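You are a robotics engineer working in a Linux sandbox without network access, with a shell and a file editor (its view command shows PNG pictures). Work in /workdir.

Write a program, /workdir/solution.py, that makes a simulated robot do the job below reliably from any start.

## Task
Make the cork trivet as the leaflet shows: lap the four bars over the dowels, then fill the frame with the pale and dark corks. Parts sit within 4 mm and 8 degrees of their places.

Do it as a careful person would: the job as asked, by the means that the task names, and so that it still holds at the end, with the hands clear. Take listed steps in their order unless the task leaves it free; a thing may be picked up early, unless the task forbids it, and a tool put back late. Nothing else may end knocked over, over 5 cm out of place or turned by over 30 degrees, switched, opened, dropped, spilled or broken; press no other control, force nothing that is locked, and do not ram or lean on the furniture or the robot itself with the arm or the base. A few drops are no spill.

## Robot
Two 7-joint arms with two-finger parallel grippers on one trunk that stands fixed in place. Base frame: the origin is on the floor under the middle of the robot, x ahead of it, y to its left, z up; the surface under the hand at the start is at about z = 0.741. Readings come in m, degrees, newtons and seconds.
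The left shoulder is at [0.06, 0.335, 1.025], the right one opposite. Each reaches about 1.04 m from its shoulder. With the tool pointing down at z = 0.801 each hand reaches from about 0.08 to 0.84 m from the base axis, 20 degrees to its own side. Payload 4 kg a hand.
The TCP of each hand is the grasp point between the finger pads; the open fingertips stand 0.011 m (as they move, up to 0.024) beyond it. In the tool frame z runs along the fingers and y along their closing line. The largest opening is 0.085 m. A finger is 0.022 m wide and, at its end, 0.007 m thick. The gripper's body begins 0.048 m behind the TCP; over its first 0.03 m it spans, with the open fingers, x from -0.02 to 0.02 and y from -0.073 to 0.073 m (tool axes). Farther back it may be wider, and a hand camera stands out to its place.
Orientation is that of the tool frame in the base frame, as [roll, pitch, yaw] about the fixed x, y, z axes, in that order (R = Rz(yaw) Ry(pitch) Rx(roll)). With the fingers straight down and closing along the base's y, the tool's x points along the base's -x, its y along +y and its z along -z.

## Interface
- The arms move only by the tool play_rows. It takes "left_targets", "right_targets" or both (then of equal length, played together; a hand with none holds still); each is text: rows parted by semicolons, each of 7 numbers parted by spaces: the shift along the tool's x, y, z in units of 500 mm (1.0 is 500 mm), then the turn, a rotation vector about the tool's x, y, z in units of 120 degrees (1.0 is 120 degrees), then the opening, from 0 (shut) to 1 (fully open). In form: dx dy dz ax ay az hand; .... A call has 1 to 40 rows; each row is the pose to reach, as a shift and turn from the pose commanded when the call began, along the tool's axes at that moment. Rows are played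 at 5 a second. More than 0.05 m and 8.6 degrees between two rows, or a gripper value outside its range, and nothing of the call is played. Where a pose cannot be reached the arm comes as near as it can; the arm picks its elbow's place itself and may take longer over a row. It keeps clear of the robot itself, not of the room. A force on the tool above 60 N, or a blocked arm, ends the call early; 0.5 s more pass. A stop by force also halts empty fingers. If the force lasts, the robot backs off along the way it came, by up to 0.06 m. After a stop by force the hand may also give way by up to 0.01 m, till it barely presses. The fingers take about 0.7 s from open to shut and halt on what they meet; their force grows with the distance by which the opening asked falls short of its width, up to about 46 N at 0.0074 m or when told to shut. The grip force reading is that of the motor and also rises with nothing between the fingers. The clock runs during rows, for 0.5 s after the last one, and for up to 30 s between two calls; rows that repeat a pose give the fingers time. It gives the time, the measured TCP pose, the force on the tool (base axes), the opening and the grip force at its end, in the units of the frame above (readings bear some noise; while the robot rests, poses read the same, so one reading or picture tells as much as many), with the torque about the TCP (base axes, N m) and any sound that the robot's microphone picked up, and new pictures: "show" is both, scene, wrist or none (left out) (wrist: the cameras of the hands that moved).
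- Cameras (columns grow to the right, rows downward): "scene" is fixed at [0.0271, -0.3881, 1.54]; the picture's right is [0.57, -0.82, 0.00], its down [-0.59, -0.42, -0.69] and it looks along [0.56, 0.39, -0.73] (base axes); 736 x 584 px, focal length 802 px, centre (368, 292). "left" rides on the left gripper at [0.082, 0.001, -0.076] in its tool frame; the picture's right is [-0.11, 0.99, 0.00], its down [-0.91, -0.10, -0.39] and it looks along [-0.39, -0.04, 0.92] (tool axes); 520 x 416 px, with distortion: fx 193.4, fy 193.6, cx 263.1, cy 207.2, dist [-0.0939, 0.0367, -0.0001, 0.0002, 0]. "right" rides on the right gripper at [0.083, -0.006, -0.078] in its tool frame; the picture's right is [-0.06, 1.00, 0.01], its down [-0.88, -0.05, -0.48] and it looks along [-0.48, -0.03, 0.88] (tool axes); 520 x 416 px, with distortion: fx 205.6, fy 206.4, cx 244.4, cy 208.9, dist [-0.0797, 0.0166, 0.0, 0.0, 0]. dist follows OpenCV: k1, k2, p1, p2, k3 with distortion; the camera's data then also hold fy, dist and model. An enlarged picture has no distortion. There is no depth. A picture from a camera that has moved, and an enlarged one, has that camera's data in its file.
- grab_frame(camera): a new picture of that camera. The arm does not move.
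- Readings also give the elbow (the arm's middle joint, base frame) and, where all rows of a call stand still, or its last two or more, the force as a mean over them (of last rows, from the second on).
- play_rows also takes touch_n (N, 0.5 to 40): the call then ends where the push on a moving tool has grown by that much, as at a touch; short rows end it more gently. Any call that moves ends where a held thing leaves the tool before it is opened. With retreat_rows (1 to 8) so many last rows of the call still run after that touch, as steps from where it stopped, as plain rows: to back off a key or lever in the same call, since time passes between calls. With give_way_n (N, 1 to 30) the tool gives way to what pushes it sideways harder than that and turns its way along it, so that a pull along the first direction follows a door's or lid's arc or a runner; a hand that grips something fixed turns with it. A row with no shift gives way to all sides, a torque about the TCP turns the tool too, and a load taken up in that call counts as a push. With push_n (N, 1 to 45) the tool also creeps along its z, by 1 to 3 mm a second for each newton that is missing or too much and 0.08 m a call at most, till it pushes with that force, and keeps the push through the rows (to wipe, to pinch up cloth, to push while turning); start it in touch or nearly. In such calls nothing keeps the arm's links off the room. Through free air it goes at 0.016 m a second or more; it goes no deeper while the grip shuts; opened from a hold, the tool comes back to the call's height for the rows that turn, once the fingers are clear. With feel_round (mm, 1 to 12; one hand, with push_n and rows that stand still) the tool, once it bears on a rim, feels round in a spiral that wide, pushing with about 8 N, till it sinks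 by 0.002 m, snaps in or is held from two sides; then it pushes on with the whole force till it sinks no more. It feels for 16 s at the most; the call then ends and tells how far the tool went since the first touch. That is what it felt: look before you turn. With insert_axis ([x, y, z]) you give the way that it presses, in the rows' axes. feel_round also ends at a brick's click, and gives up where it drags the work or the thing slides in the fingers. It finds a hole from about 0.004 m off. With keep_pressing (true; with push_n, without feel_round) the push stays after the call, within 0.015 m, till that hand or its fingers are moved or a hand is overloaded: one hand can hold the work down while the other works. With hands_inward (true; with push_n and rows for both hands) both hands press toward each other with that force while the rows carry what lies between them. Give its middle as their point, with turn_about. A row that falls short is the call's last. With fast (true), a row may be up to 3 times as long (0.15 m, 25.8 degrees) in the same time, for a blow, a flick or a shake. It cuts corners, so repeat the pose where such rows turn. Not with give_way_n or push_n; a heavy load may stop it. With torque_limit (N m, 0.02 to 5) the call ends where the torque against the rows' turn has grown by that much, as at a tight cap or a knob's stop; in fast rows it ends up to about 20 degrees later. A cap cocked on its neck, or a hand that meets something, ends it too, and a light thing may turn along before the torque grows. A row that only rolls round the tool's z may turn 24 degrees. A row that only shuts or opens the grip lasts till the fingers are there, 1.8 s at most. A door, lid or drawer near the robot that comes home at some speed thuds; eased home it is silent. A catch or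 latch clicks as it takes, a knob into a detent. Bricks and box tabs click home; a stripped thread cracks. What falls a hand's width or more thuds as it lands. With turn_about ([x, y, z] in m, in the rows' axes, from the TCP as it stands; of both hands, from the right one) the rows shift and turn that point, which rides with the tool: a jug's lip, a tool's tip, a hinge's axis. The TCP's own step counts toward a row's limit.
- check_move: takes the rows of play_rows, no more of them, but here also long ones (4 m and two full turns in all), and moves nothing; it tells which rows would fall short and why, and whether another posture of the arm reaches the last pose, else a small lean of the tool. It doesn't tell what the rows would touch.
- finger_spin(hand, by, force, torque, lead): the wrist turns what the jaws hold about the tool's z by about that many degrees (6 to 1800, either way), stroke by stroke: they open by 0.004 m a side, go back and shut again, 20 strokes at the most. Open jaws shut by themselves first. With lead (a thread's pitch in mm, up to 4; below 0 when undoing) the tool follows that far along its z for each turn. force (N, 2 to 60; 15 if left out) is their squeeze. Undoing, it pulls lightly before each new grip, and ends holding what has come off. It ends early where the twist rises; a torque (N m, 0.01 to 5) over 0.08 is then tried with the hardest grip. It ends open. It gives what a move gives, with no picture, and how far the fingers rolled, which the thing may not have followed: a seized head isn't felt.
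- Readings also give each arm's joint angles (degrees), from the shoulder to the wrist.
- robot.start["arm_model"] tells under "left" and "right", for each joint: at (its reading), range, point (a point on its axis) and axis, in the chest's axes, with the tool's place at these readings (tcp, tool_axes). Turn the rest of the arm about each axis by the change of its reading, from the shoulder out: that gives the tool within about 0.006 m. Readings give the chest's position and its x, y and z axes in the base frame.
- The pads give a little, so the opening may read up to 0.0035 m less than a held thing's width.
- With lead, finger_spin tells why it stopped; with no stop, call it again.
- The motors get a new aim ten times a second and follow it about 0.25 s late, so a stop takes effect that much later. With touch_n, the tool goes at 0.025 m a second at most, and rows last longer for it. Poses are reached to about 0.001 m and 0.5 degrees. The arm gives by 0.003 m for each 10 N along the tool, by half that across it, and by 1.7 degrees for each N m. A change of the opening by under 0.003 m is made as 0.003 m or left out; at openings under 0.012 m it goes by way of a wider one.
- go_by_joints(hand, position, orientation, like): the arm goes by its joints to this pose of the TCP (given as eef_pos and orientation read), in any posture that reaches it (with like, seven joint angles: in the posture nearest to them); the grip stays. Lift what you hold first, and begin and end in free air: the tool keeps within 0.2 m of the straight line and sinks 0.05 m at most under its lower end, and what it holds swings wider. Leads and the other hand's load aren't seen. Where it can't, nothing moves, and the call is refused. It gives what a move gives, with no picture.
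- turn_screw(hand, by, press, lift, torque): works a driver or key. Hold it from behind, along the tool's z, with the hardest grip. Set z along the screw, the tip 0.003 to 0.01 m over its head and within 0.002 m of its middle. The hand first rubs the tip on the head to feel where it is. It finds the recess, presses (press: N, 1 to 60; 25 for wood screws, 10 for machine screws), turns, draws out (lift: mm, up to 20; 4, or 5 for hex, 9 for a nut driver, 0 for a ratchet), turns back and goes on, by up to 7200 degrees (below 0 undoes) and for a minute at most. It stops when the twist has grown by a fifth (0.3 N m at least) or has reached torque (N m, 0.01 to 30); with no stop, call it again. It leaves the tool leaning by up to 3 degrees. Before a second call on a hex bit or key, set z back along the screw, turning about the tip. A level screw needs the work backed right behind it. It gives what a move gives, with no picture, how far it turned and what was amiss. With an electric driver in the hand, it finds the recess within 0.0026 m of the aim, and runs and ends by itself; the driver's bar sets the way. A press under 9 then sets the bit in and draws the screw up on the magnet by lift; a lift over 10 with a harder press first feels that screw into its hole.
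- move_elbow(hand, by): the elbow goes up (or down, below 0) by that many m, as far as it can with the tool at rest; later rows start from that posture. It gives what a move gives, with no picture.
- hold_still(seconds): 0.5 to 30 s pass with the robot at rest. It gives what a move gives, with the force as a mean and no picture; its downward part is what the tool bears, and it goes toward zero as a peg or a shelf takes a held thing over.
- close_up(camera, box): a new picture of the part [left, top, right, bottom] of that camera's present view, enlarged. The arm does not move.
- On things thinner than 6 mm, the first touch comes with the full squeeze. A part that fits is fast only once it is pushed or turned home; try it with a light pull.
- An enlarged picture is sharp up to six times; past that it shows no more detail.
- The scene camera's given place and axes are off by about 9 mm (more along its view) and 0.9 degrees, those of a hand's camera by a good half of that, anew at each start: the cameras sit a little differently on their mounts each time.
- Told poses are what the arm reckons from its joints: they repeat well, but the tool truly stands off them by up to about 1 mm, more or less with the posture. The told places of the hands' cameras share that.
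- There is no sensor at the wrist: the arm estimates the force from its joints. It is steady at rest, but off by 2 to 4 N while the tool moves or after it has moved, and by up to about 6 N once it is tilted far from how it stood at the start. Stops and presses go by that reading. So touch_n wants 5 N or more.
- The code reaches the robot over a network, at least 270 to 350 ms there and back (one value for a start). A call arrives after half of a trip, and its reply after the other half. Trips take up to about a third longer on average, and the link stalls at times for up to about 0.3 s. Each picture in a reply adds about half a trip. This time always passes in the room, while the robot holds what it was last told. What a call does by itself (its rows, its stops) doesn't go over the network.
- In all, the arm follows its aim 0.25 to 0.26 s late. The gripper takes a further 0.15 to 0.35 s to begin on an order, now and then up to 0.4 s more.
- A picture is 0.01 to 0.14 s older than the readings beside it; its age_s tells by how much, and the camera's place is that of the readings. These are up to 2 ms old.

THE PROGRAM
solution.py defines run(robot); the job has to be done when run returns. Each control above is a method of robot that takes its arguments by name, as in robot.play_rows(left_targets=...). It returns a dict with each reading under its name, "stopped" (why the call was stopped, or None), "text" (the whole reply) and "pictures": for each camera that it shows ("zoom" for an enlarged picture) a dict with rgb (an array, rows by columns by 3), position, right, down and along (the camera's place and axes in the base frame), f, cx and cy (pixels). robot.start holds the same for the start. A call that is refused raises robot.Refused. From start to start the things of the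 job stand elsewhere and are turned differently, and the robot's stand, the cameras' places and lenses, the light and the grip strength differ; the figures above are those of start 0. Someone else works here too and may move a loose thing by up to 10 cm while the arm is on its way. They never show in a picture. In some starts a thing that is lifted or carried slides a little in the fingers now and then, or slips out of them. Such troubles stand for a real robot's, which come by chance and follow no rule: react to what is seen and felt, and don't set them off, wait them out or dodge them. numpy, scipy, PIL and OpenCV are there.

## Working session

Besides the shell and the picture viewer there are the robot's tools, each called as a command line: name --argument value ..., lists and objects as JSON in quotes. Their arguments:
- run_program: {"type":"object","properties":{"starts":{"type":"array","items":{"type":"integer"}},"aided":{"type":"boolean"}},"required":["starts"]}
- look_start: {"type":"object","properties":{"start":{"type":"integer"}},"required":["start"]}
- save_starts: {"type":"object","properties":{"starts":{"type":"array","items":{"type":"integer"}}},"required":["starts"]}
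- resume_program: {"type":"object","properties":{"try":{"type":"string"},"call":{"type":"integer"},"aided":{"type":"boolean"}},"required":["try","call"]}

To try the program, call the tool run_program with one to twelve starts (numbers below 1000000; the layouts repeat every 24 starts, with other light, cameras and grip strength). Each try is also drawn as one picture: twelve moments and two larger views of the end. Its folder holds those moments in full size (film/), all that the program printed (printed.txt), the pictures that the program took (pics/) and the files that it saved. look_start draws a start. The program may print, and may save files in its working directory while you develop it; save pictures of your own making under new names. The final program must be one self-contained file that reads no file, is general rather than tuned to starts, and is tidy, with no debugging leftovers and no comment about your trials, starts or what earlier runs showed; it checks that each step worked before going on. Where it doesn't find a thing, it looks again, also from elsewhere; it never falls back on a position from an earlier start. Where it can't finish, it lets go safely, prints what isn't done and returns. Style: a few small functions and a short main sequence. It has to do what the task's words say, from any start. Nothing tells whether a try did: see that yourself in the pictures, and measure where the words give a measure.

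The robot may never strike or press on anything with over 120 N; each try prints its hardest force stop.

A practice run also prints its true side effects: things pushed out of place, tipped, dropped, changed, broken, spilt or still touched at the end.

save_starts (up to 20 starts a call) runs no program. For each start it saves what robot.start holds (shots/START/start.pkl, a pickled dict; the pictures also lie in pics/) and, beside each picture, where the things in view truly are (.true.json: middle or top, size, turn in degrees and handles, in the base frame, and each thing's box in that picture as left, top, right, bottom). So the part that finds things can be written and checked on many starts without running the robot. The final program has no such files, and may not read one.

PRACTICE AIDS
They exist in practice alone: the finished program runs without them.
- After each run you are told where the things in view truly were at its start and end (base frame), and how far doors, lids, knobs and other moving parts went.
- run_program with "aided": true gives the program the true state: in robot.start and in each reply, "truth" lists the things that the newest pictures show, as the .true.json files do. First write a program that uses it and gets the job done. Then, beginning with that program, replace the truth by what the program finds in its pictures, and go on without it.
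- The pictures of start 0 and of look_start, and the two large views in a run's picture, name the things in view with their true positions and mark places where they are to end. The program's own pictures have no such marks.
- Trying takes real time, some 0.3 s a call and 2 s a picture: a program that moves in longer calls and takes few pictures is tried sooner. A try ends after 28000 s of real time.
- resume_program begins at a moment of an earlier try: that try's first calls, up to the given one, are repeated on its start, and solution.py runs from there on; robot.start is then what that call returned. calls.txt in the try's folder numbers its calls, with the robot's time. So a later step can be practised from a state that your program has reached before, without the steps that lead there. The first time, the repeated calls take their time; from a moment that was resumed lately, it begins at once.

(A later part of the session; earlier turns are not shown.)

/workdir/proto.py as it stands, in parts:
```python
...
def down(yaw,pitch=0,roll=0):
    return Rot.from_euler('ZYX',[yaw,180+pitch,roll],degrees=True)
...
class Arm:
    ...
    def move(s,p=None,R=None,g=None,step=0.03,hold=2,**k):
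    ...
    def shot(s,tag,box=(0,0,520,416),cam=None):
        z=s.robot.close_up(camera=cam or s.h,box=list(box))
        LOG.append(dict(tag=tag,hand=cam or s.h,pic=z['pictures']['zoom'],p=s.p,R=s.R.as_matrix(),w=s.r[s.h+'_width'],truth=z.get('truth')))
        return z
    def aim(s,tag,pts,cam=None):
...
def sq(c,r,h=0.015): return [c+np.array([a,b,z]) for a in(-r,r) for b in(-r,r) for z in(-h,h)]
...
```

View /workdir/tmp/m1.png

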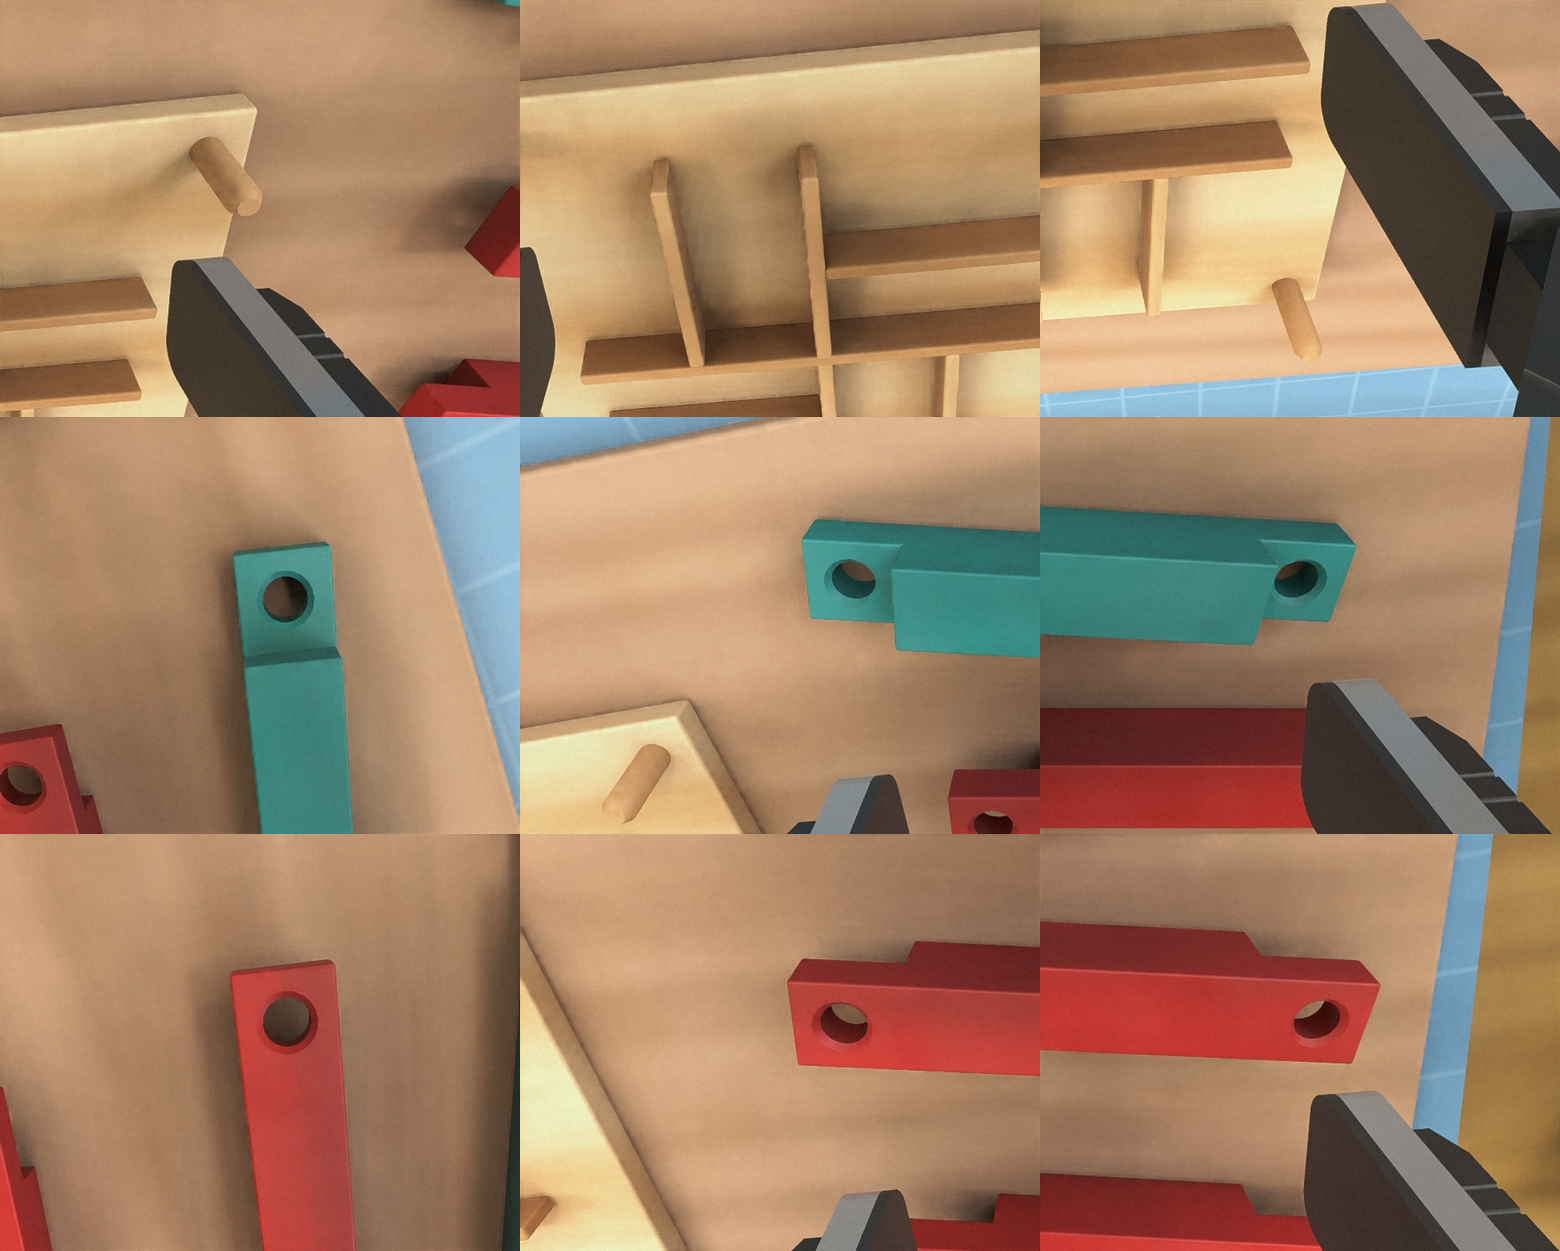

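View /workdir/tmp/m2.png

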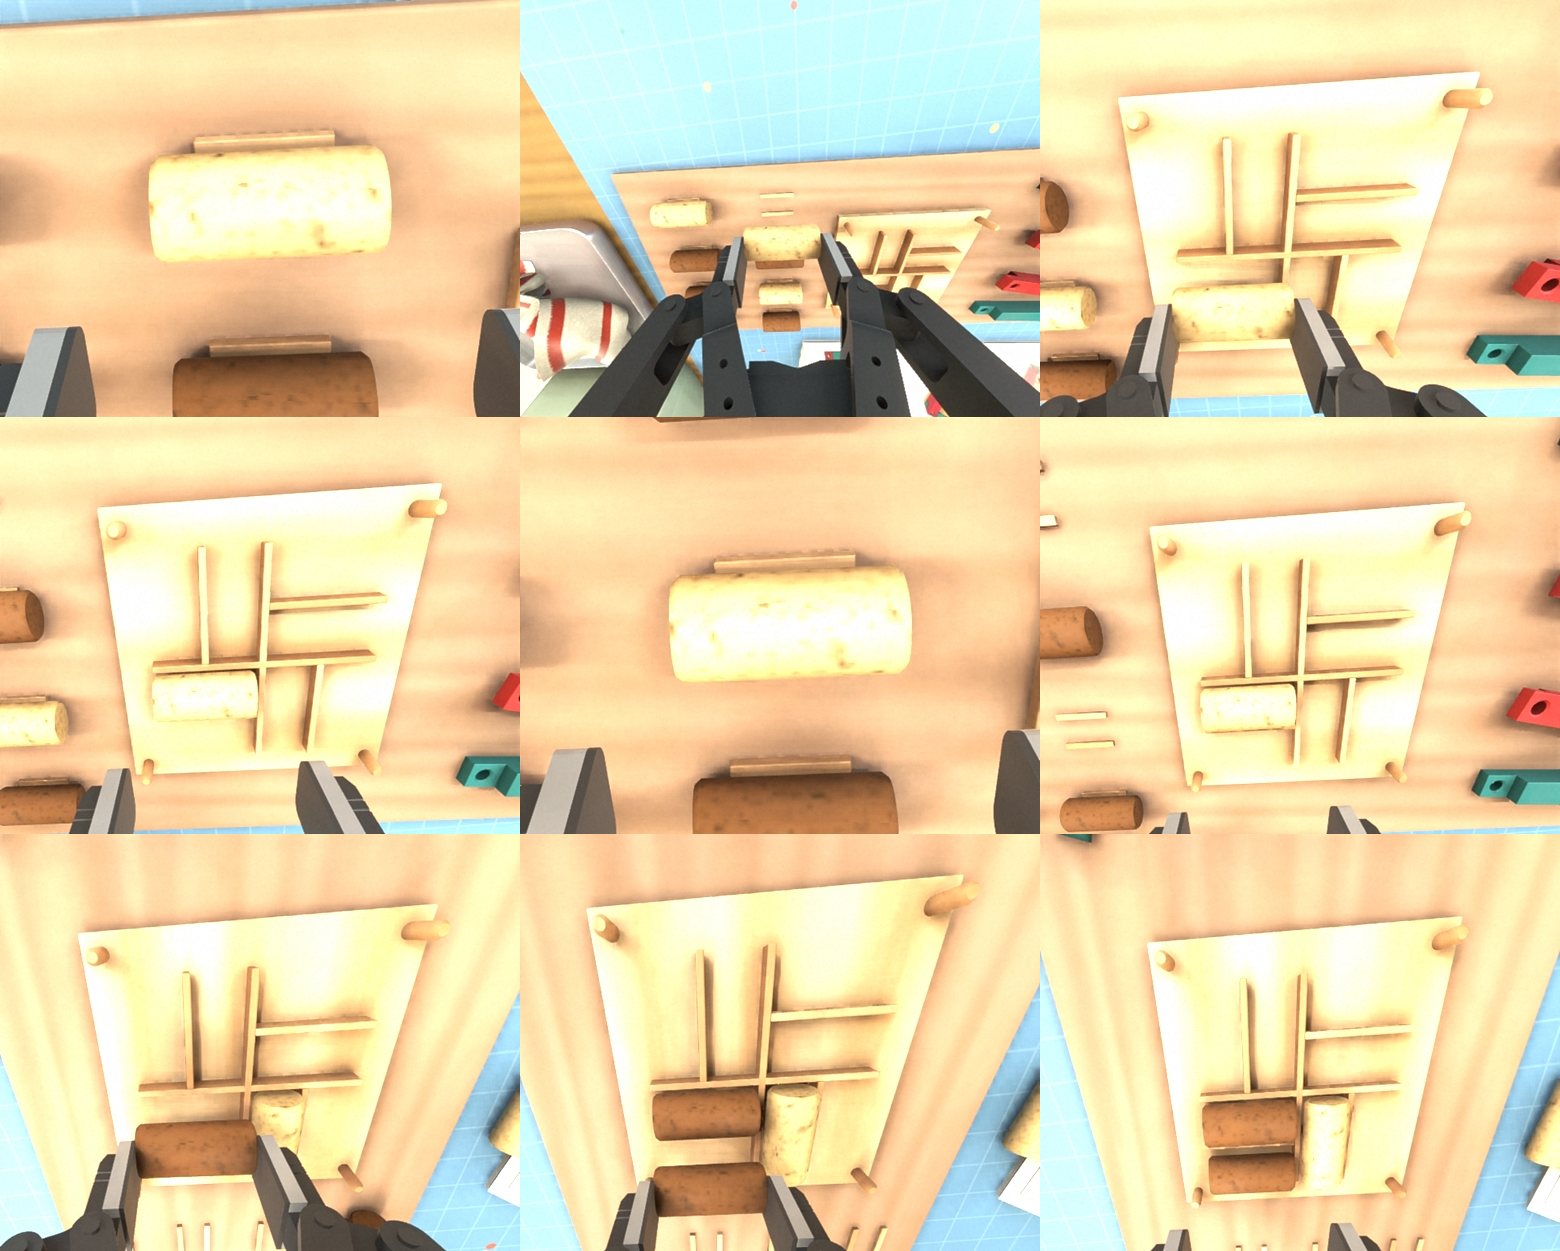

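```bash
cd /workdir; cat proto.py > solution.py; cat >> solution.py <<'E'
def main(robot):
    l,r=Arm(robot,'left'),Arm(robot,'right')
    T=robot.start['truth']
    l.move([0.58,0.25,1.07],down(0,-13),step=0.045,hold=3); r.move([0.58,-0.25,1.07],down(0,-13),step=0.045,hold=3)
    for a in(l,r): a.shot('survey',(0,0,520,416))
    B=[t for t in T if t['name']=='trivet base'][0]
    b=np.array(B['centre'])
    for a,o,s in((l,r,1),(r,l,-1)):
        o.move([0.4,-s*0.38,1.03],down(-s*40),step=0.045)
        sh=np.array([0.06,s*0.335,1.025]);u=b-sh;u[2]=0;u/=np.linalg.norm(u);v=np.array([-u[1],u[0],0])
        m=robot.start['pictures'][a.h]; R0=Rot.from_euler('xyz',robot.start[a.h+'_orientation'],degrees=True); p0=np.array(robot.start[a.h+'_eef_pos'])
        eye=R0.inv().apply(m['position']-p0)
        for yaw,more,side in[(0,0,0),(0,15,20),(50,22,0),(95,0,-20),(95,0,15)]:
            for lean in range(-10,50):
                R=Rot.from_rotvec(-v*(lean+more)+u*side*s,degrees=True)*down(s*yaw)
                R1=Rot.from_rotvec(-v*lean+u*side*s,degrees=True)*down(s*yaw)
                f=lambda R:b-R.apply(eye+[-0.03,0,0.23])
                if np.linalg.norm(f(R1)-R1.apply([0,0,0.31])-sh)<0.71: break
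            print(lean)
            a.move(f(R),R,step=0.045,hold=3); a.aim('base',sq(b,0.085,0.005))
E
```

```text
(no output)
```

run_program --starts '[24,25,26,27,28,29,30,31,32,33,34,35]' --aided true

```text
start 24: the program ran to its end; ended at 47 s after 26 calls; force stops 0; side effects: none; picture: runs/006_start24/film.png
truly, at the start (base frame, m): trivet base middle [0.614, -0.06, 0.759], turned -101.0 degrees; teal frame bar middle [0.571, 0.13, 0.756], turned -116.0 degrees; teal frame bar middle [0.734, 0.118, 0.756], turned 76.0 degrees; red frame bar middle [0.626, 0.133, 0.756], turned 67.0 degrees; red frame bar middle [0.688, 0.123, 0.756], turned -114.0 degrees; pale cork middle [0.505, -0.172, 0.759], turned -101.0 degrees; pale cork middle [0.488, -0.259, 0.759], turned 79.0 degrees; dark cork middle [0.675, -0.204, 0.759], turned 79.0 degrees; dark cork middle [0.602, -0.281, 0.759], turned 79.0 degrees; pale cork middle [0.618, -0.194, 0.759], turned -101.0 degrees; pale cork middle [0.658, -0.292, 0.759], turned 79.0 degrees; dark cork middle [0.562, -0.183, 0.759], turned -101.0 degrees; dark cork middle [0.545, -0.27, 0.759], turned 79.0 degrees; project board middle [0.614, -0.06, 0.745], turned -101.0 degrees; towel middle [0.616, -0.485, 0.766], its own corners [[0.508, -0.473, 0.746], [0.591, -0.532, 0.746], [0.748, -0.457, 0.76], [0.646, -0.524, 0.799]], 18% lying open; steel tray middle [0.591, -0.507, 0.751], turned -98.0 degrees
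truly, at the end (base frame, m): trivet base middle [0.614, -0.06, 0.759], turned -101.0 degrees; teal frame bar middle [0.571, 0.13, 0.756], turned -116.0 degrees; teal frame bar middle [0.734, 0.118, 0.756], turned 76.0 degrees; red frame bar middle [0.626, 0.133, 0.756], turned 67.0 degrees; red frame bar middle [0.688, 0.123, 0.756], turned -114.0 degrees; pale cork middle [0.505, -0.172, 0.759], turned -101.0 degrees; pale cork middle [0.488, -0.259, 0.759], turned 79.0 degrees; dark cork middle [0.675, -0.204, 0.759], turned 79.0 degrees; dark cork middle [0.602, -0.281, 0.759], turned 79.0 degrees; pale cork middle [0.618, -0.194, 0.759], turned -101.0 degrees; pale cork middle [0.658, -0.292, 0.759], turned 79.0 degrees; dark cork middle [0.562, -0.183, 0.759], turned -101.0 degrees; dark cork middle [0.545, -0.27, 0.759], turned 79.0 degrees; project board middle [0.614, -0.06, 0.745], turned -101.0 degrees; trivet leaflet middle [0.9, -0.01, 0.869], turned -104.0 degrees; paint caddy middle [0.608, 0.394, 0.753], turned -91.0 degrees
left t 2.3 err [ 0.2  0.2 -0.1] [-0.2  0.  -0. ] F [-0.6, 1.5, -0.2] w 0.0851 0.0 q [-0.1, 21.3, -14.8, 78.0, 8.6, 68.8, 164.7] None
right t 4.5 err [-0.4 -0.1 -0.5] [-0.1  0.2 -0. ] F [-0.1, 0.6, 1.6] w 0.0851 0.0 q [-27.2, 35.0, -68.5, 76.7, 40.3, 79.0, 141.5] None
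right t 8.1 err [ 0.3  0.8 -0.7] [ 0.  -0.3  0.2] F [-0.4, -0.4, 0.0] w 0.0851 0.0 q [-65.2, 18.8, -73.3, 101.6, 18.8, 73.4, 127.5] None
6
left t 11.1 err [-0.2  0.2 -1.1] [0.1 0.1 0.1] F [1.9, 1.4, -1.0] w 0.0851 0.1 q [29.4, 60.1, -13.6, 33.9, 11.9, 80.9, 143.0] None
7
left t 14.0 err [-0.3  0.7 -0.1] [ 0.2 -0.1  0.1] F [-0.6, 1.1, -0.6] w 0.0851 0.1 q [50.2, 43.1, 3.2, 75.3, 30.3, 48.1, 113.9] None
2
left t 17.9 err [ 0.5 -0.5  0.2] [-0.1  0.1 -0.1] F [-0.2, -0.3, 0.3] w 0.0851 0.0 q [25.0, 36.3, -6.3, 89.4, 2.1, 30.6, 99.1] None
-1
left t 21.6 err [0.5 0.1 0.3] [ 0.  -0.1 -0.1] F [0.0, -1.1, 0.3] w 0.0851 0.0 q [17.8, 62.8, -1.8, 34.7, -17.1, 89.4, 67.6] None
-3
left t 24.6 err [-0.2 -0.1 -0.3] [0.1 0.3 0.1] F [0.8, -0.4, -0.2] w 0.0851 0.0 q [45.1, 59.7, 13.3, 34.8, 3.2, 90.2, 46.9] None
left t 28.9 err [-0.6  0.2 -1.6] [-0.2 -0.4 -0.1] F [0.3, -1.2, -0.3] w 0.0851 0.1 q [-24.6, 6.9, -17.8, 102.9, 2.1, 70.1, 146.4] None
-2
right t 32.5 err [ 1.  -1.5  0.1] [ 0.2 -0.1 -0.1] F [-0.8, -0.3, 0.3] w 0.0851 0.1 q [12.6, 66.0, -52.2, 32.9, 45.7, 93.9, 141.9] None
-1
right t 35.3 err [0.5 0.1 0.9] [ 0.   0.3 -0.1] F [-0.5, -0.2, -0.5] w 0.0851 0.1 q [17.6, 50.6, -45.8, 72.5, 61.0, 74.0, 108.4] None
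-6
right t 39.1 err [ 0.1  0.2 -0.2] [-0.1 -0.2  0. ] F [-0.9, -1.3, 0.4] w 0.0851 0.1 q [-7.8, 44.2, -49.8, 87.2, 43.9, 50.9, 76.6] None
-9
right t 42.9 err [-0.8  0.2 -0.8] [0.1 0.3 0.2] F [-1.1, -1.2, 0.4] w 0.0851 0.1 q [0.1, 68.4, -43.5, 32.0, 20.5, 98.4, 62.8] None
-10
right t 46.1 err [0.4 0.5 1. ] [-0.1 -0.3 -0.4] F [-0.9, -1.4, 0.5] w 0.0851 0.1 q [25.3, 61.3, -28.6, 35.9, 37.0, 99.9, 43.6] None

start 25: the program ran to its end; ended at 46 s after 26 calls; force stops 0; side effects: none; picture: runs/006_start25/film.png
truly, at the start (base frame, m): trivet base middle [0.635, 0.058, 0.752], turned -91.0 degrees; teal frame bar middle [0.535, 0.232, 0.749], turned 99.0 degrees; teal frame bar middle [0.737, 0.204, 0.749], turned 81.0 degrees; red frame bar middle [0.579, 0.224, 0.749], turned 110.0 degrees; red frame bar middle [0.671, 0.239, 0.749], turned 108.0 degrees; pale cork middle [0.536, -0.058, 0.752], turned -91.0 degrees; pale cork middle [0.597, -0.14, 0.752], turned -91.0 degrees; dark cork middle [0.726, -0.063, 0.752], turned -91.0 degrees; dark cork middle [0.662, -0.156, 0.752], turned 86.0 degrees; pale cork middle [0.663, -0.061, 0.752], turned -91.0 degrees; pale cork middle [0.724, -0.143, 0.752], turned -91.0 degrees; dark cork middle [0.599, -0.06, 0.752], turned -91.0 degrees; dark cork middle [0.537, -0.125, 0.752], turned 81.0 degrees; project board middle [0.635, 0.058, 0.74], turned -91.0 degrees
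truly, at the end (base frame, m): trivet base middle [0.635, 0.058, 0.752], turned -91.0 degrees; teal frame bar middle [0.535, 0.232, 0.749], turned 99.0 degrees; teal frame bar middle [0.737, 0.204, 0.749], turned 81.0 degrees; red frame bar middle [0.579, 0.224, 0.749], turned 110.0 degrees; red frame bar middle [0.671, 0.239, 0.749], turned 108.0 degrees; pale cork middle [0.536, -0.058, 0.752], turned -91.0 degrees; pale cork middle [0.597, -0.14, 0.752], turned -91.0 degrees; dark cork middle [0.726, -0.063, 0.752], turned -91.0 degrees; dark cork middle [0.662, -0.156, 0.752], turned 86.0 degrees; pale cork middle [0.663, -0.061, 0.752], turned -91.0 degrees; pale cork middle [0.724, -0.143, 0.752], turned -91.0 degrees; dark cork middle [0.599, -0.06, 0.752], turned -91.0 degrees; dark cork middle [0.537, -0.125, 0.752], turned 81.0 degrees; project board middle [0.635, 0.058, 0.74], turned -91.0 degrees; trivet leaflet middle [0.907, 0.056, 0.876], turned -91.0 degrees; paint caddy middle [0.511, 0.465, 0.748], turned -137.0 degrees
left t 2.2 err [-0.1  0.3  0.3] [-0.1  0.  -0.1] F [1.7, -0.4, -0.8] w 0.0853 0.0 q [-12.3, 24.0, -34.6, 77.4, 18.4, 70.5, 157.3] None
right t 4.4 err [ 0.3 -0.1 -0.5] [-0.1  0.2  0.1] F [-1.0, 1.0, 0.7] w 0.0853 0.1 q [-20.5, 28.3, -50.8, 76.7, 28.1, 73.7, 150.2] None
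right t 8.1 err [-0.4  0.4 -0.1] [ 0.2 -0.1 -0.2] F [0.3, 1.4, -0.5] w 0.0853 0.2 q [-47.0, 9.9, -44.6, 101.9, 7.2, 71.0, 140.3] None
1
left t 10.8 err [ 0.3  0.  -0.6] [-0.1 -0.1  0.1] F [0.4, 0.9, -1.0] w 0.0853 0.0 q [15.8, 61.7, -28.5, 34.0, 25.0, 86.6, 148.6] None
2
left t 13.6 err [-0.3  0.2  0.3] [-0.1  0.1  0.1] F [1.7, -2.3, 0.3] w 0.0853 0.0 q [29.6, 43.5, -17.1, 74.9, 42.5, 58.5, 117.3] None
-4
left t 17.5 err [0.5 0.4 0.2] [ 0.4 -0.2 -0.1] F [1.7, -1.8, 0.9] w 0.0853 0.1 q [6.5, 37.0, -20.7, 87.7, 17.7, 40.1, 96.9] None
-7
left t 21.2 err [-0.8 -0.5 -0.5] [ 0.1  0.3 -0.1] F [-1.0, 0.5, -1.1] w 0.0853 0.0 q [4.4, 65.1, -16.9, 31.9, -2.6, 95.6, 71.8] None
-9
left t 24.4 err [ 0.9 -0.1  0.7] [-0.3 -0.2  0.1] F [1.0, 0.0, -0.9] w 0.0853 0.1 q [31.0, 60.7, -2.7, 32.7, 16.1, 97.0, 52.9] None
left t 28.4 err [-0.7 -0.3  0.8] [-0.1  0.2  0.2] F [0.8, -0.1, -0.8] w 0.0853 0.1 q [-40.5, 9.0, -36.9, 101.7, 5.7, 71.4, 141.9] None
7
right t 32.2 err [-1.2  0.3 -0.7] [-0.3  0.2  0.2] F [-0.3, 0.0, 0.5] w 0.0853 0.1 q [23.0, 65.0, -40.2, 30.9, 36.7, 83.8, 137.7] None
8
right t 35.1 err [ 0.4  0.3 -0.1] [ 0.3 -0.1  0.1] F [1.6, 1.1, 0.2] w 0.0853 0.0 q [32.6, 47.6, -27.8, 74.1, 57.1, 56.9, 99.9] None
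3
right t 38.9 err [-0.1 -0.2  0.8] [ 0.1 -0.1 -0.2] F [-0.4, 0.8, 1.8] w 0.0853 0.0 q [8.9, 41.8, -32.0, 88.6, 35.9, 32.9, 73.6] None
0
right t 42.6 err [-0.5 -0.2 -0.6] [ 0.  -0.2  0. ] F [0.0, 0.0, 1.6] w 0.0853 0.0 q [9.9, 66.8, -32.9, 33.0, 10.3, 87.5, 59.2] None
-2
right t 45.5 err [0.5 0.4 0.2] [-0.2  0.5 -0.1] F [-1.1, -0.3, -0.5] w 0.0853 0.1 q [36.9, 62.7, -16.2, 30.9, 28.5, 92.8, 39.9] None

start 26: the program ran to its end; ended at 47 s after 26 calls; force stops 0; side effects: none; picture: runs/006_start26/film.png
truly, at the start (base frame, m): trivet base middle [0.629, 0.05, 0.749], turned -89.0 degrees; teal frame bar middle [0.534, 0.232, 0.746], turned -89.0 degrees; teal frame bar middle [0.656, 0.234, 0.746], turned -89.0 degrees; red frame bar middle [0.595, 0.233, 0.746], turned -89.0 degrees; red frame bar middle [0.713, 0.216, 0.746], turned -87.0 degrees; pale cork middle [0.541, -0.083, 0.749], turned 91.0 degrees; pale cork middle [0.723, -0.079, 0.749], turned -90.0 degrees; dark cork middle [0.604, -0.171, 0.749], turned -89.0 degrees; dark cork middle [0.726, -0.168, 0.749], turned -89.0 degrees; pale cork middle [0.665, -0.169, 0.749], turned 91.0 degrees; pale cork middle [0.663, -0.08, 0.749], turned -89.0 degrees; dark cork middle [0.602, -0.081, 0.749], turned 91.0 degrees; dark cork middle [0.543, -0.172, 0.749], turned 91.0 degrees; project board middle [0.629, 0.05, 0.736], turned -89.0 degrees
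truly, at the end (base frame, m): trivet base middle [0.629, 0.05, 0.749], turned -89.0 degrees; teal frame bar middle [0.534, 0.232, 0.746], turned -89.0 degrees; teal frame bar middle [0.656, 0.234, 0.746], turned -89.0 degrees; red frame bar middle [0.595, 0.233, 0.746], turned -89.0 degrees; red frame bar middle [0.713, 0.216, 0.746], turned -87.0 degrees; pale cork middle [0.541, -0.083, 0.749], turned 91.0 degrees; pale cork middle [0.723, -0.079, 0.749], turned -90.0 degrees; dark cork middle [0.604, -0.171, 0.749], turned -89.0 degrees; dark cork middle [0.726, -0.168, 0.749], turned -89.0 degrees; pale cork middle [0.665, -0.169, 0.749], turned 91.0 degrees; pale cork middle [0.663, -0.08, 0.749], turned -89.0 degrees; dark cork middle [0.602, -0.081, 0.749], turned 91.0 degrees; dark cork middle [0.543, -0.172, 0.749], turned 91.0 degrees; project board middle [0.629, 0.05, 0.736], turned -89.0 degrees; trivet leaflet middle [0.915, 0.109, 0.868], turned -90.0 degrees; paint caddy middle [0.537, 0.522, 0.745], turned -84.0 degrees
left t 2.3 err [-0.1  0.9 -0.1] [-0.   0.1 -0. ] F [1.4, -2.0, -1.6] w 0.0852 0.0 q [-7.3, 22.6, -26.2, 77.6, 14.2, 69.8, 160.5] None
right t 4.6 err [ 0.3  0.  -0.3] [ 0.1 -0.1  0. ] F [-0.3, -1.3, 1.4] w 0.0852 0.0 q [-13.6, 24.5, -36.8, 77.5, 19.7, 70.6, 156.2] None
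right t 8.3 err [-1.1  0.6  0.9] [-0.2  0.3  0. ] F [1.9, 0.1, 0.0] w 0.0852 0.0 q [-32.7, 7.9, -27.7, 102.0, 4.1, 71.3, 143.8] None
0
left t 11.2 err [-0.3 -0.7 -0.2] [0.  0.  0.2] F [1.6, -2.2, -1.0] w 0.0852 0.0 q [19.0, 61.7, -22.3, 33.2, 19.6, 87.2, 148.8] None
1
left t 14.1 err [0.6 0.6 0.4] [-0.   0.  -0.1] F [1.3, -1.3, -1.2] w 0.0852 0.0 q [34.5, 43.7, -10.7, 74.2, 37.2, 57.4, 119.4] None
-4
left t 18.0 err [-0.2 -0.5  0.2] [ 0.3 -0.2 -0.1] F [1.1, -0.3, -0.6] w 0.0852 0.1 q [12.8, 36.1, -13.1, 88.0, 10.6, 38.9, 100.7] None
-6
left t 21.8 err [-0.4  0.  -0.5] [-0.3  0.2 -0.1] F [2.5, 1.6, -0.6] w 0.0852 0.1 q [6.7, 63.9, -10.1, 34.1, -9.0, 93.5, 73.4] None
-8
left t 25.0 err [ 0.7 -0.4  0.3] [-0.1 -0.   0.3] F [2.2, -1.3, 1.6] w 0.0852 0.1 q [34.0, 60.4, 4.3, 34.1, 10.4, 94.9, 53.2] None
left t 29.0 err [ 0.1  1.  -0.1] [ 0.1 -0.  -0.3] F [1.0, -0.2, 0.1] w 0.0852 0.1 q [-36.4, 8.4, -31.8, 101.9, 4.8, 70.9, 143.6] None
5
right t 33.0 err [ 1.6 -0.5  1. ] [ 0.1 -0.2  0. ] F [-0.5, -0.4, -0.1] w 0.0852 0.1 q [23.9, 63.5, -31.7, 31.5, 28.5, 83.9, 140.1] None
6
right t 35.9 err [-0.  -0.4  0.5] [ 0.1  0.3 -0.2] F [-0.6, -1.0, 1.1] w 0.0852 0.0 q [37.2, 45.6, -18.1, 74.1, 47.0, 54.9, 105.7] None
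1
right t 39.7 err [0.5 0.6 0.2] [-0.  -0.1  0.1] F [-0.9, 0.8, 1.6] w 0.0852 0.0 q [14.4, 39.5, -23.0, 88.4, 23.7, 32.9, 83.0] None
-1
right t 43.4 err [-0.3 -0.1 -0.6] [ 0.  -0.3  0.2] F [0.3, 0.7, -1.1] w 0.0852 0.0 q [12.1, 64.8, -22.4, 34.1, 0.8, 87.8, 62.3] None
-3
right t 46.5 err [0.4 0.3 0.5] [-0.1  0.3 -0.4] F [1.3, 0.1, -0.8] w 0.0852 0.0 q [39.4, 61.9, -6.2, 31.6, 19.7, 92.2, 41.8] None

start 27: the program ran to its end; ended at 47 s after 26 calls; force stops 0; side effects: none; picture: runs/006_start27/film.png
truly, at the start (base frame, m): trivet base middle [0.707, 0.029, 0.767], turned -108.0 degrees; teal frame bar middle [0.688, 0.227, 0.764], turned -97.0 degrees; teal frame bar middle [0.791, 0.191, 0.764], turned -108.0 degrees; red frame bar middle [0.748, 0.211, 0.764], turned 72.0 degrees; red frame bar middle [0.841, 0.179, 0.764], turned 70.0 degrees; pale cork middle [0.584, -0.066, 0.767], turned -108.0 degrees; pale cork middle [0.669, -0.186, 0.767], turned 72.0 degrees; dark cork middle [0.725, -0.204, 0.767], turned -108.0 degrees; dark cork middle [0.613, -0.167, 0.767], turned 72.0 degrees; pale cork middle [0.696, -0.103, 0.767], turned -108.0 degrees; pale cork middle [0.753, -0.121, 0.767], turned -108.0 degrees; dark cork middle [0.64, -0.084, 0.767], turned -108.0 degrees; dark cork middle [0.532, -0.161, 0.767], turned 89.0 degrees; towel middle [0.644, -0.382, 0.773], its own corners [[0.53, -0.361, 0.754], [0.614, -0.421, 0.754], [0.766, -0.36, 0.761], [0.677, -0.432, 0.781]], 18% lying open; steel tray middle [0.618, -0.402, 0.759], turned -103.0 degrees; project board middle [0.707, 0.029, 0.754], turned -108.0 degrees
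truly, at the end (base frame, m): trivet base middle [0.707, 0.029, 0.767], turned -108.0 degrees; teal frame bar middle [0.688, 0.227, 0.764], turned -97.0 degrees; teal frame bar middle [0.791, 0.191, 0.764], turned -108.0 degrees; red frame bar middle [0.748, 0.211, 0.764], turned 72.0 degrees; red frame bar middle [0.841, 0.179, 0.764], turned 70.0 degrees; pale cork middle [0.584, -0.066, 0.767], turned -108.0 degrees; pale cork middle [0.669, -0.186, 0.767], turned 72.0 degrees; dark cork middle [0.725, -0.204, 0.767], turned -108.0 degrees; dark cork middle [0.613, -0.167, 0.767], turned 72.0 degrees; pale cork middle [0.696, -0.103, 0.767], turned -108.0 degrees; pale cork middle [0.753, -0.121, 0.767], turned -108.0 degrees; dark cork middle [0.64, -0.084, 0.767], turned -108.0 degrees; dark cork middle [0.532, -0.161, 0.767], turned 89.0 degrees; project board middle [0.707, 0.029, 0.754], turned -108.0 degrees; trivet leaflet middle [0.979, -0.014, 0.884], turned -104.0 degrees; green poster colour jar middle [0.781, 0.345, 0.772], turned -89.0 degrees
left t 2.2 err [0.2 0.5 0. ] [-0.1  0.1 -0.2] F [1.0, -0.5, -0.1] w 0.0851 0.1 q [-8.1, 22.9, -27.4, 77.4, 14.7, 70.0, 160.3] None
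right t 4.3 err [-0.2  0.   0.1] [-0.1  0.1 -0. ] F [-0.4, -0.3, -1.6] w 0.0851 0.1 q [-20.3, 28.0, -50.2, 76.9, 27.7, 73.4, 150.3] None
right t 7.8 err [-0.3 -0.2 -0.7] [-0.1 -0.2 -0.2] F [-0.3, -0.7, -1.2] w 0.0851 0.0 q [-46.3, 9.8, -43.8, 102.0, 7.2, 70.8, 140.3] None
11
left t 10.7 err [ 0.7  0.1 -0.5] [ 0.3 -0.2  0.3] F [0.3, -0.2, -0.6] w 0.0851 0.1 q [17.4, 59.6, -23.5, 34.9, 21.6, 77.0, 148.9] None
12
left t 13.6 err [0.1 0.3 1.4] [-0.5  0.3  0.1] F [0.8, 0.0, 0.0] w 0.0851 0.1 q [35.2, 43.2, -6.6, 75.6, 42.3, 46.6, 114.8] None
7
left t 17.5 err [ 0.3  0.6 -0.1] [ 0.1 -0.3 -0.2] F [1.1, -2.5, -0.8] w 0.0851 0.0 q [10.4, 37.3, -14.6, 89.3, 14.4, 25.6, 99.0] None
5
left t 21.2 err [-0.1 -0.4 -0.2] [ 0.2 -0.2  0. ] F [0.5, -2.4, 0.1] w 0.0851 0.0 q [4.1, 62.7, -15.1, 34.9, -7.1, 83.2, 74.6] None
3
left t 24.2 err [ 0.2 -0.1  0.7] [ 0.1  0.4 -0.1] F [0.2, 2.2, 1.3] w 0.0851 0.1 q [31.9, 58.6, 1.8, 34.5, 13.5, 85.8, 53.4] None
left t 28.4 err [-0.7 -0.2 -1.8] [-0.1 -0.2  0.2] F [0.6, -2.1, 1.1] w 0.0851 0.2 q [-27.1, 7.2, -20.7, 102.8, 2.6, 70.2, 145.5] None
14
right t 32.3 err [-1.   1.1 -0.1] [ 0.1 -0.   0.1] F [-1.2, 0.5, -1.4] w 0.0851 0.1 q [17.1, 62.4, -40.3, 35.0, 37.3, 75.6, 140.8] None
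15
right t 35.2 err [ 0.2 -0.   0.5] [-0.1  0.1 -0.1] F [-1.3, -2.6, 0.5] w 0.0851 0.1 q [32.1, 46.0, -19.3, 75.1, 57.2, 48.7, 101.9] None
9
right t 39.0 err [-0.  -0.2 -0.3] [0.1 0.3 0.3] F [-0.4, -1.3, -1.6] w 0.0851 0.0 q [7.1, 41.9, -27.0, 87.2, 33.4, 26.2, 80.7] None
7
right t 42.9 err [-0.3  0.1 -0.4] [-0.  -0.  -0.2] F [0.6, 0.1, -1.4] w 0.0851 0.2 q [5.0, 65.7, -31.3, 33.3, 7.4, 81.3, 65.7] None
5
right t 46.0 err [0.1 0.3 0.8] [ 0.1 -0.1  0.2] F [0.2, -1.0, -0.6] w 0.0851 0.1 q [32.2, 59.8, -13.1, 34.5, 27.0, 84.1, 44.3] None

start 28: the program ran to its end; ended at 46 s after 26 calls; force stops 0; side effects: none; picture: runs/006_start28/film.png
truly, at the start (base frame, m): trivet base middle [0.599, 0.078, 0.753], turned -87.0 degrees; teal frame bar middle [0.51, 0.265, 0.75], turned -108.0 degrees; teal frame bar middle [0.564, 0.277, 0.75], turned 92.0 degrees; red frame bar middle [0.604, 0.271, 0.75], turned -99.0 degrees; red frame bar middle [0.656, 0.271, 0.75], turned 79.0 degrees; pale cork middle [0.517, -0.061, 0.753], turned -87.0 degrees; pale cork middle [0.582, -0.139, 0.753], turned 87.0 degrees; dark cork middle [0.693, -0.052, 0.753], turned -87.0 degrees; dark cork middle [0.639, -0.147, 0.753], turned -87.0 degrees; pale cork middle [0.635, -0.055, 0.753], turned -87.0 degrees; pale cork middle [0.698, -0.144, 0.753], turned -87.0 degrees; dark cork middle [0.576, -0.058, 0.753], turned -87.0 degrees; dark cork middle [0.522, -0.153, 0.753], turned -87.0 degrees; towel middle [0.691, -0.338, 0.762], its own corners [[0.564, -0.358, 0.742], [0.675, -0.38, 0.742], [0.798, -0.274, 0.75], [0.756, -0.355, 0.769]], 21% lying open; project board middle [0.599, 0.078, 0.741], turned -87.0 degrees; green poster colour jar middle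 [0.616, 0.431, 0.76], turned -89.0 degrees
truly, at the end (base frame, m): trivet base middle [0.599, 0.078, 0.753], turned -87.0 degrees; teal frame bar middle [0.51, 0.265, 0.75], turned -108.0 degrees; teal frame bar middle [0.564, 0.277, 0.75], turned 92.0 degrees; red frame bar middle [0.604, 0.271, 0.75], turned -99.0 degrees; red frame bar middle [0.656, 0.271, 0.75], turned 79.0 degrees; pale cork middle [0.517, -0.061, 0.753], turned -87.0 degrees; pale cork middle [0.582, -0.139, 0.753], turned 87.0 degrees; dark cork middle [0.693, -0.052, 0.753], turned -87.0 degrees; dark cork middle [0.639, -0.147, 0.753], turned -87.0 degrees; pale cork middle [0.635, -0.055, 0.753], turned -87.0 degrees; pale cork middle [0.698, -0.144, 0.753], turned -87.0 degrees; dark cork middle [0.576, -0.058, 0.753], turned -87.0 degrees; dark cork middle [0.522, -0.153, 0.753], turned -87.0 degrees; project board middle [0.599, 0.078, 0.741], turned -87.0 degrees; trivet leaflet middle [0.876, 0.114, 0.867], turned -83.0 degrees; paint caddy middle [0.51, 0.51, 0.75], turned -86.0 degrees
left t 1.9 err [ 0.4 -0.1  0. ] [ 0.1  0.1 -0.1] F [0.3, -1.4, -0.2] w 0.0851 0.1 q [-16.3, 25.8, -42.1, 77.1, 22.8, 71.8, 154.0] None
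right t 4.0 err [ 0.3 -0.6  0.3] [-0.1 -0.   0.2] F [0.2, -0.1, -0.6] w 0.0851 0.1 q [-24.7, 31.5, -60.6, 76.8, 34.5, 76.1, 145.6] None
right t 7.7 err [-0.8  1.3 -0.5] [-0.1 -0.  -0.1] F [0.3, -0.2, -1.1] w 0.0851 0.0 q [-57.0, 13.0, -58.7, 101.7, 11.8, 71.8, 135.1] None
-5
left t 10.4 err [0.6 0.3 0. ] [-0.2  0.1 -0.1] F [0.2, -0.8, 2.0] w 0.0851 0.0 q [15.8, 63.9, -33.6, 31.9, 29.0, 93.7, 147.2] None
-4
left t 13.2 err [-0.3 -0.3  0.7] [ 0.  -0.   0.1] F [-0.2, 0.1, 1.9] w 0.0851 0.2 q [26.8, 45.7, -24.7, 72.3, 44.0, 67.3, 117.2] None
-8
left t 16.8 err [-0.2 -0.1 -0.1] [ 0.4 -0.1  0.1] F [1.2, -0.8, 1.2] w 0.0851 0.0 q [3.8, 37.0, -26.3, 87.5, 21.5, 46.1, 93.1] None
-10
left t 20.6 err [-0.2  0.4 -0.7] [-0.2 -0.3 -0.1] F [0.4, -2.1, 1.4] w 0.0851 0.1 q [2.1, 63.5, -21.3, 37.5, 1.3, 94.6, 70.8] None
-10
left t 23.8 err [ 0.3 -0.3  0.8] [-0.2  0.1  0. ] F [0.3, -1.0, 0.6] w 0.0851 0.2 q [29.0, 56.3, -8.0, 43.2, 19.7, 93.1, 49.8] None
left t 27.7 err [ 0.1 -0.4  0.6] [-0.  -0.1 -0. ] F [0.3, -1.3, 0.7] w 0.0851 0.1 q [-50.6, 10.8, -49.4, 101.6, 8.6, 71.3, 138.9] None
4
right t 31.6 err [0.4 0.9 2.1] [ 0.3  0.1 -0.1] F [-0.5, -0.1, -1.8] w 0.0851 0.1 q [24.3, 65.3, -47.3, 31.3, 42.3, 87.9, 133.1] None
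5
right t 34.4 err [-0.2 -0.8 -0.3] [0.2 0.  0.2] F [-0.7, -0.3, -1.0] w 0.0851 0.3 q [31.7, 48.1, -35.7, 74.5, 59.5, 62.9, 96.8] None
0
right t 38.2 err [-0.   0.2  0.8] [-0.2  0.  -0.1] F [-0.3, -0.8, -0.6] w 0.0851 0.0 q [8.1, 42.7, -40.4, 88.4, 41.5, 40.2, 66.3] None
-2
right t 42.0 err [-0.1 -0.2  0. ] [ 0.1 -0.2  0. ] F [-0.1, -0.2, -0.8] w 0.0851 0.0 q [11.6, 66.1, -39.1, 34.9, 15.6, 89.3, 53.0] None
-4
right t 45.2 err [ 0.  -0.  -0.9] [-0.2 -0.1  0.1] F [-0.7, 0.0, -1.1] w 0.0851 0.1 q [39.2, 61.9, -22.6, 33.5, 33.6, 94.4, 33.9] None

start 29: the program ran to its end; ended at 46 s after 26 calls; force stops 0; side effects: none; picture: runs/006_start29/film.png
truly, at the start (base frame, m): trivet base middle [0.635, -0.058, 0.75], turned -103.0 degrees; teal frame bar middle [0.569, 0.139, 0.747], turned 55.0 degrees; teal frame bar middle [0.705, 0.106, 0.747], turned -103.0 degrees; red frame bar middle [0.642, 0.12, 0.747], turned -103.0 degrees; red frame bar middle [0.765, 0.109, 0.747], turned 69.0 degrees; pale cork middle [0.511, -0.159, 0.75], turned -103.0 degrees; pale cork middle [0.556, -0.256, 0.75], turned -103.0 degrees; dark cork middle [0.701, -0.201, 0.75], turned -103.0 degrees; dark cork middle [0.619, -0.27, 0.75], turned -103.0 degrees; pale cork middle [0.638, -0.187, 0.75], turned -103.0 degrees; pale cork middle [0.686, -0.276, 0.75], turned 80.0 degrees; dark cork middle [0.575, -0.173, 0.75], turned -103.0 degrees; dark cork middle [0.493, -0.242, 0.75], turned -103.0 degrees; towel middle [0.622, -0.475, 0.759], its own corners [[0.504, -0.459, 0.738], [0.597, -0.508, 0.738], [0.742, -0.426, 0.742], [0.638, -0.434, 0.784]], 18% lying open; project board middle [0.635, -0.058, 0.738], turned -103.0 degrees; green poster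 colour jar middle [0.712, 0.266, 0.757], turned -60.0 degrees
truly, at the end (base frame, m): trivet base middle [0.635, -0.058, 0.75], turned -103.0 degrees; teal frame bar middle [0.569, 0.139, 0.747], turned 55.0 degrees; teal frame bar middle [0.705, 0.106, 0.747], turned -103.0 degrees; red frame bar middle [0.642, 0.12, 0.747], turned -103.0 degrees; red frame bar middle [0.765, 0.109, 0.747], turned 69.0 degrees; pale cork middle [0.511, -0.159, 0.75], turned -103.0 degrees; pale cork middle [0.556, -0.256, 0.75], turned -103.0 degrees; dark cork middle [0.701, -0.201, 0.75], turned -103.0 degrees; dark cork middle [0.619, -0.27, 0.75], turned -103.0 degrees; pale cork middle [0.638, -0.187, 0.75], turned -103.0 degrees; pale cork middle [0.686, -0.276, 0.75], turned 80.0 degrees; dark cork middle [0.575, -0.173, 0.75], turned -103.0 degrees; dark cork middle [0.493, -0.242, 0.75], turned -103.0 degrees; project board middle [0.635, -0.058, 0.738], turned -103.0 degrees; trivet leaflet middle [0.915, -0.085, 0.875], turned -98.0 degrees; paint caddy middle [0.585, 0.42, 0.747], turned -55.0 degrees
left t 2.4 err [ 0.3 -0.3  0. ] [ 0.   0.2 -0.2] F [-1.8, -0.7, -0.6] w 0.0851 0.0 q [-11.5, 24.0, -33.5, 77.2, 17.9, 70.7, 157.8] None
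right t 4.6 err [-0.4  0.1 -0.2] [-0.2  0.  -0. ] F [-0.8, 0.0, 0.2] w 0.0851 0.1 q [-26.1, 33.1, -64.7, 77.0, 37.6, 77.4, 143.1] None
right t 8.1 err [ 0.  -0.4  0.4] [0.1 0.2 0.3] F [0.5, -0.4, -0.5] w 0.0851 0.1 q [-62.3, 16.3, -67.3, 101.2, 15.5, 73.0, 131.5] None
8
left t 11.1 err [0.8 0.8 0.3] [-0.1 -0.3  0.2] F [-0.4, 0.4, -0.1] w 0.0851 0.1 q [24.6, 61.3, -28.2, 35.5, 25.6, 78.4, 139.2] None
9
left t 13.9 err [ 0.6 -0.1 -0.4] [0.  0.3 0. ] F [-0.4, 0.9, -2.5] w 0.0851 0.0 q [40.7, 44.9, -12.4, 75.2, 45.5, 50.1, 104.8] None
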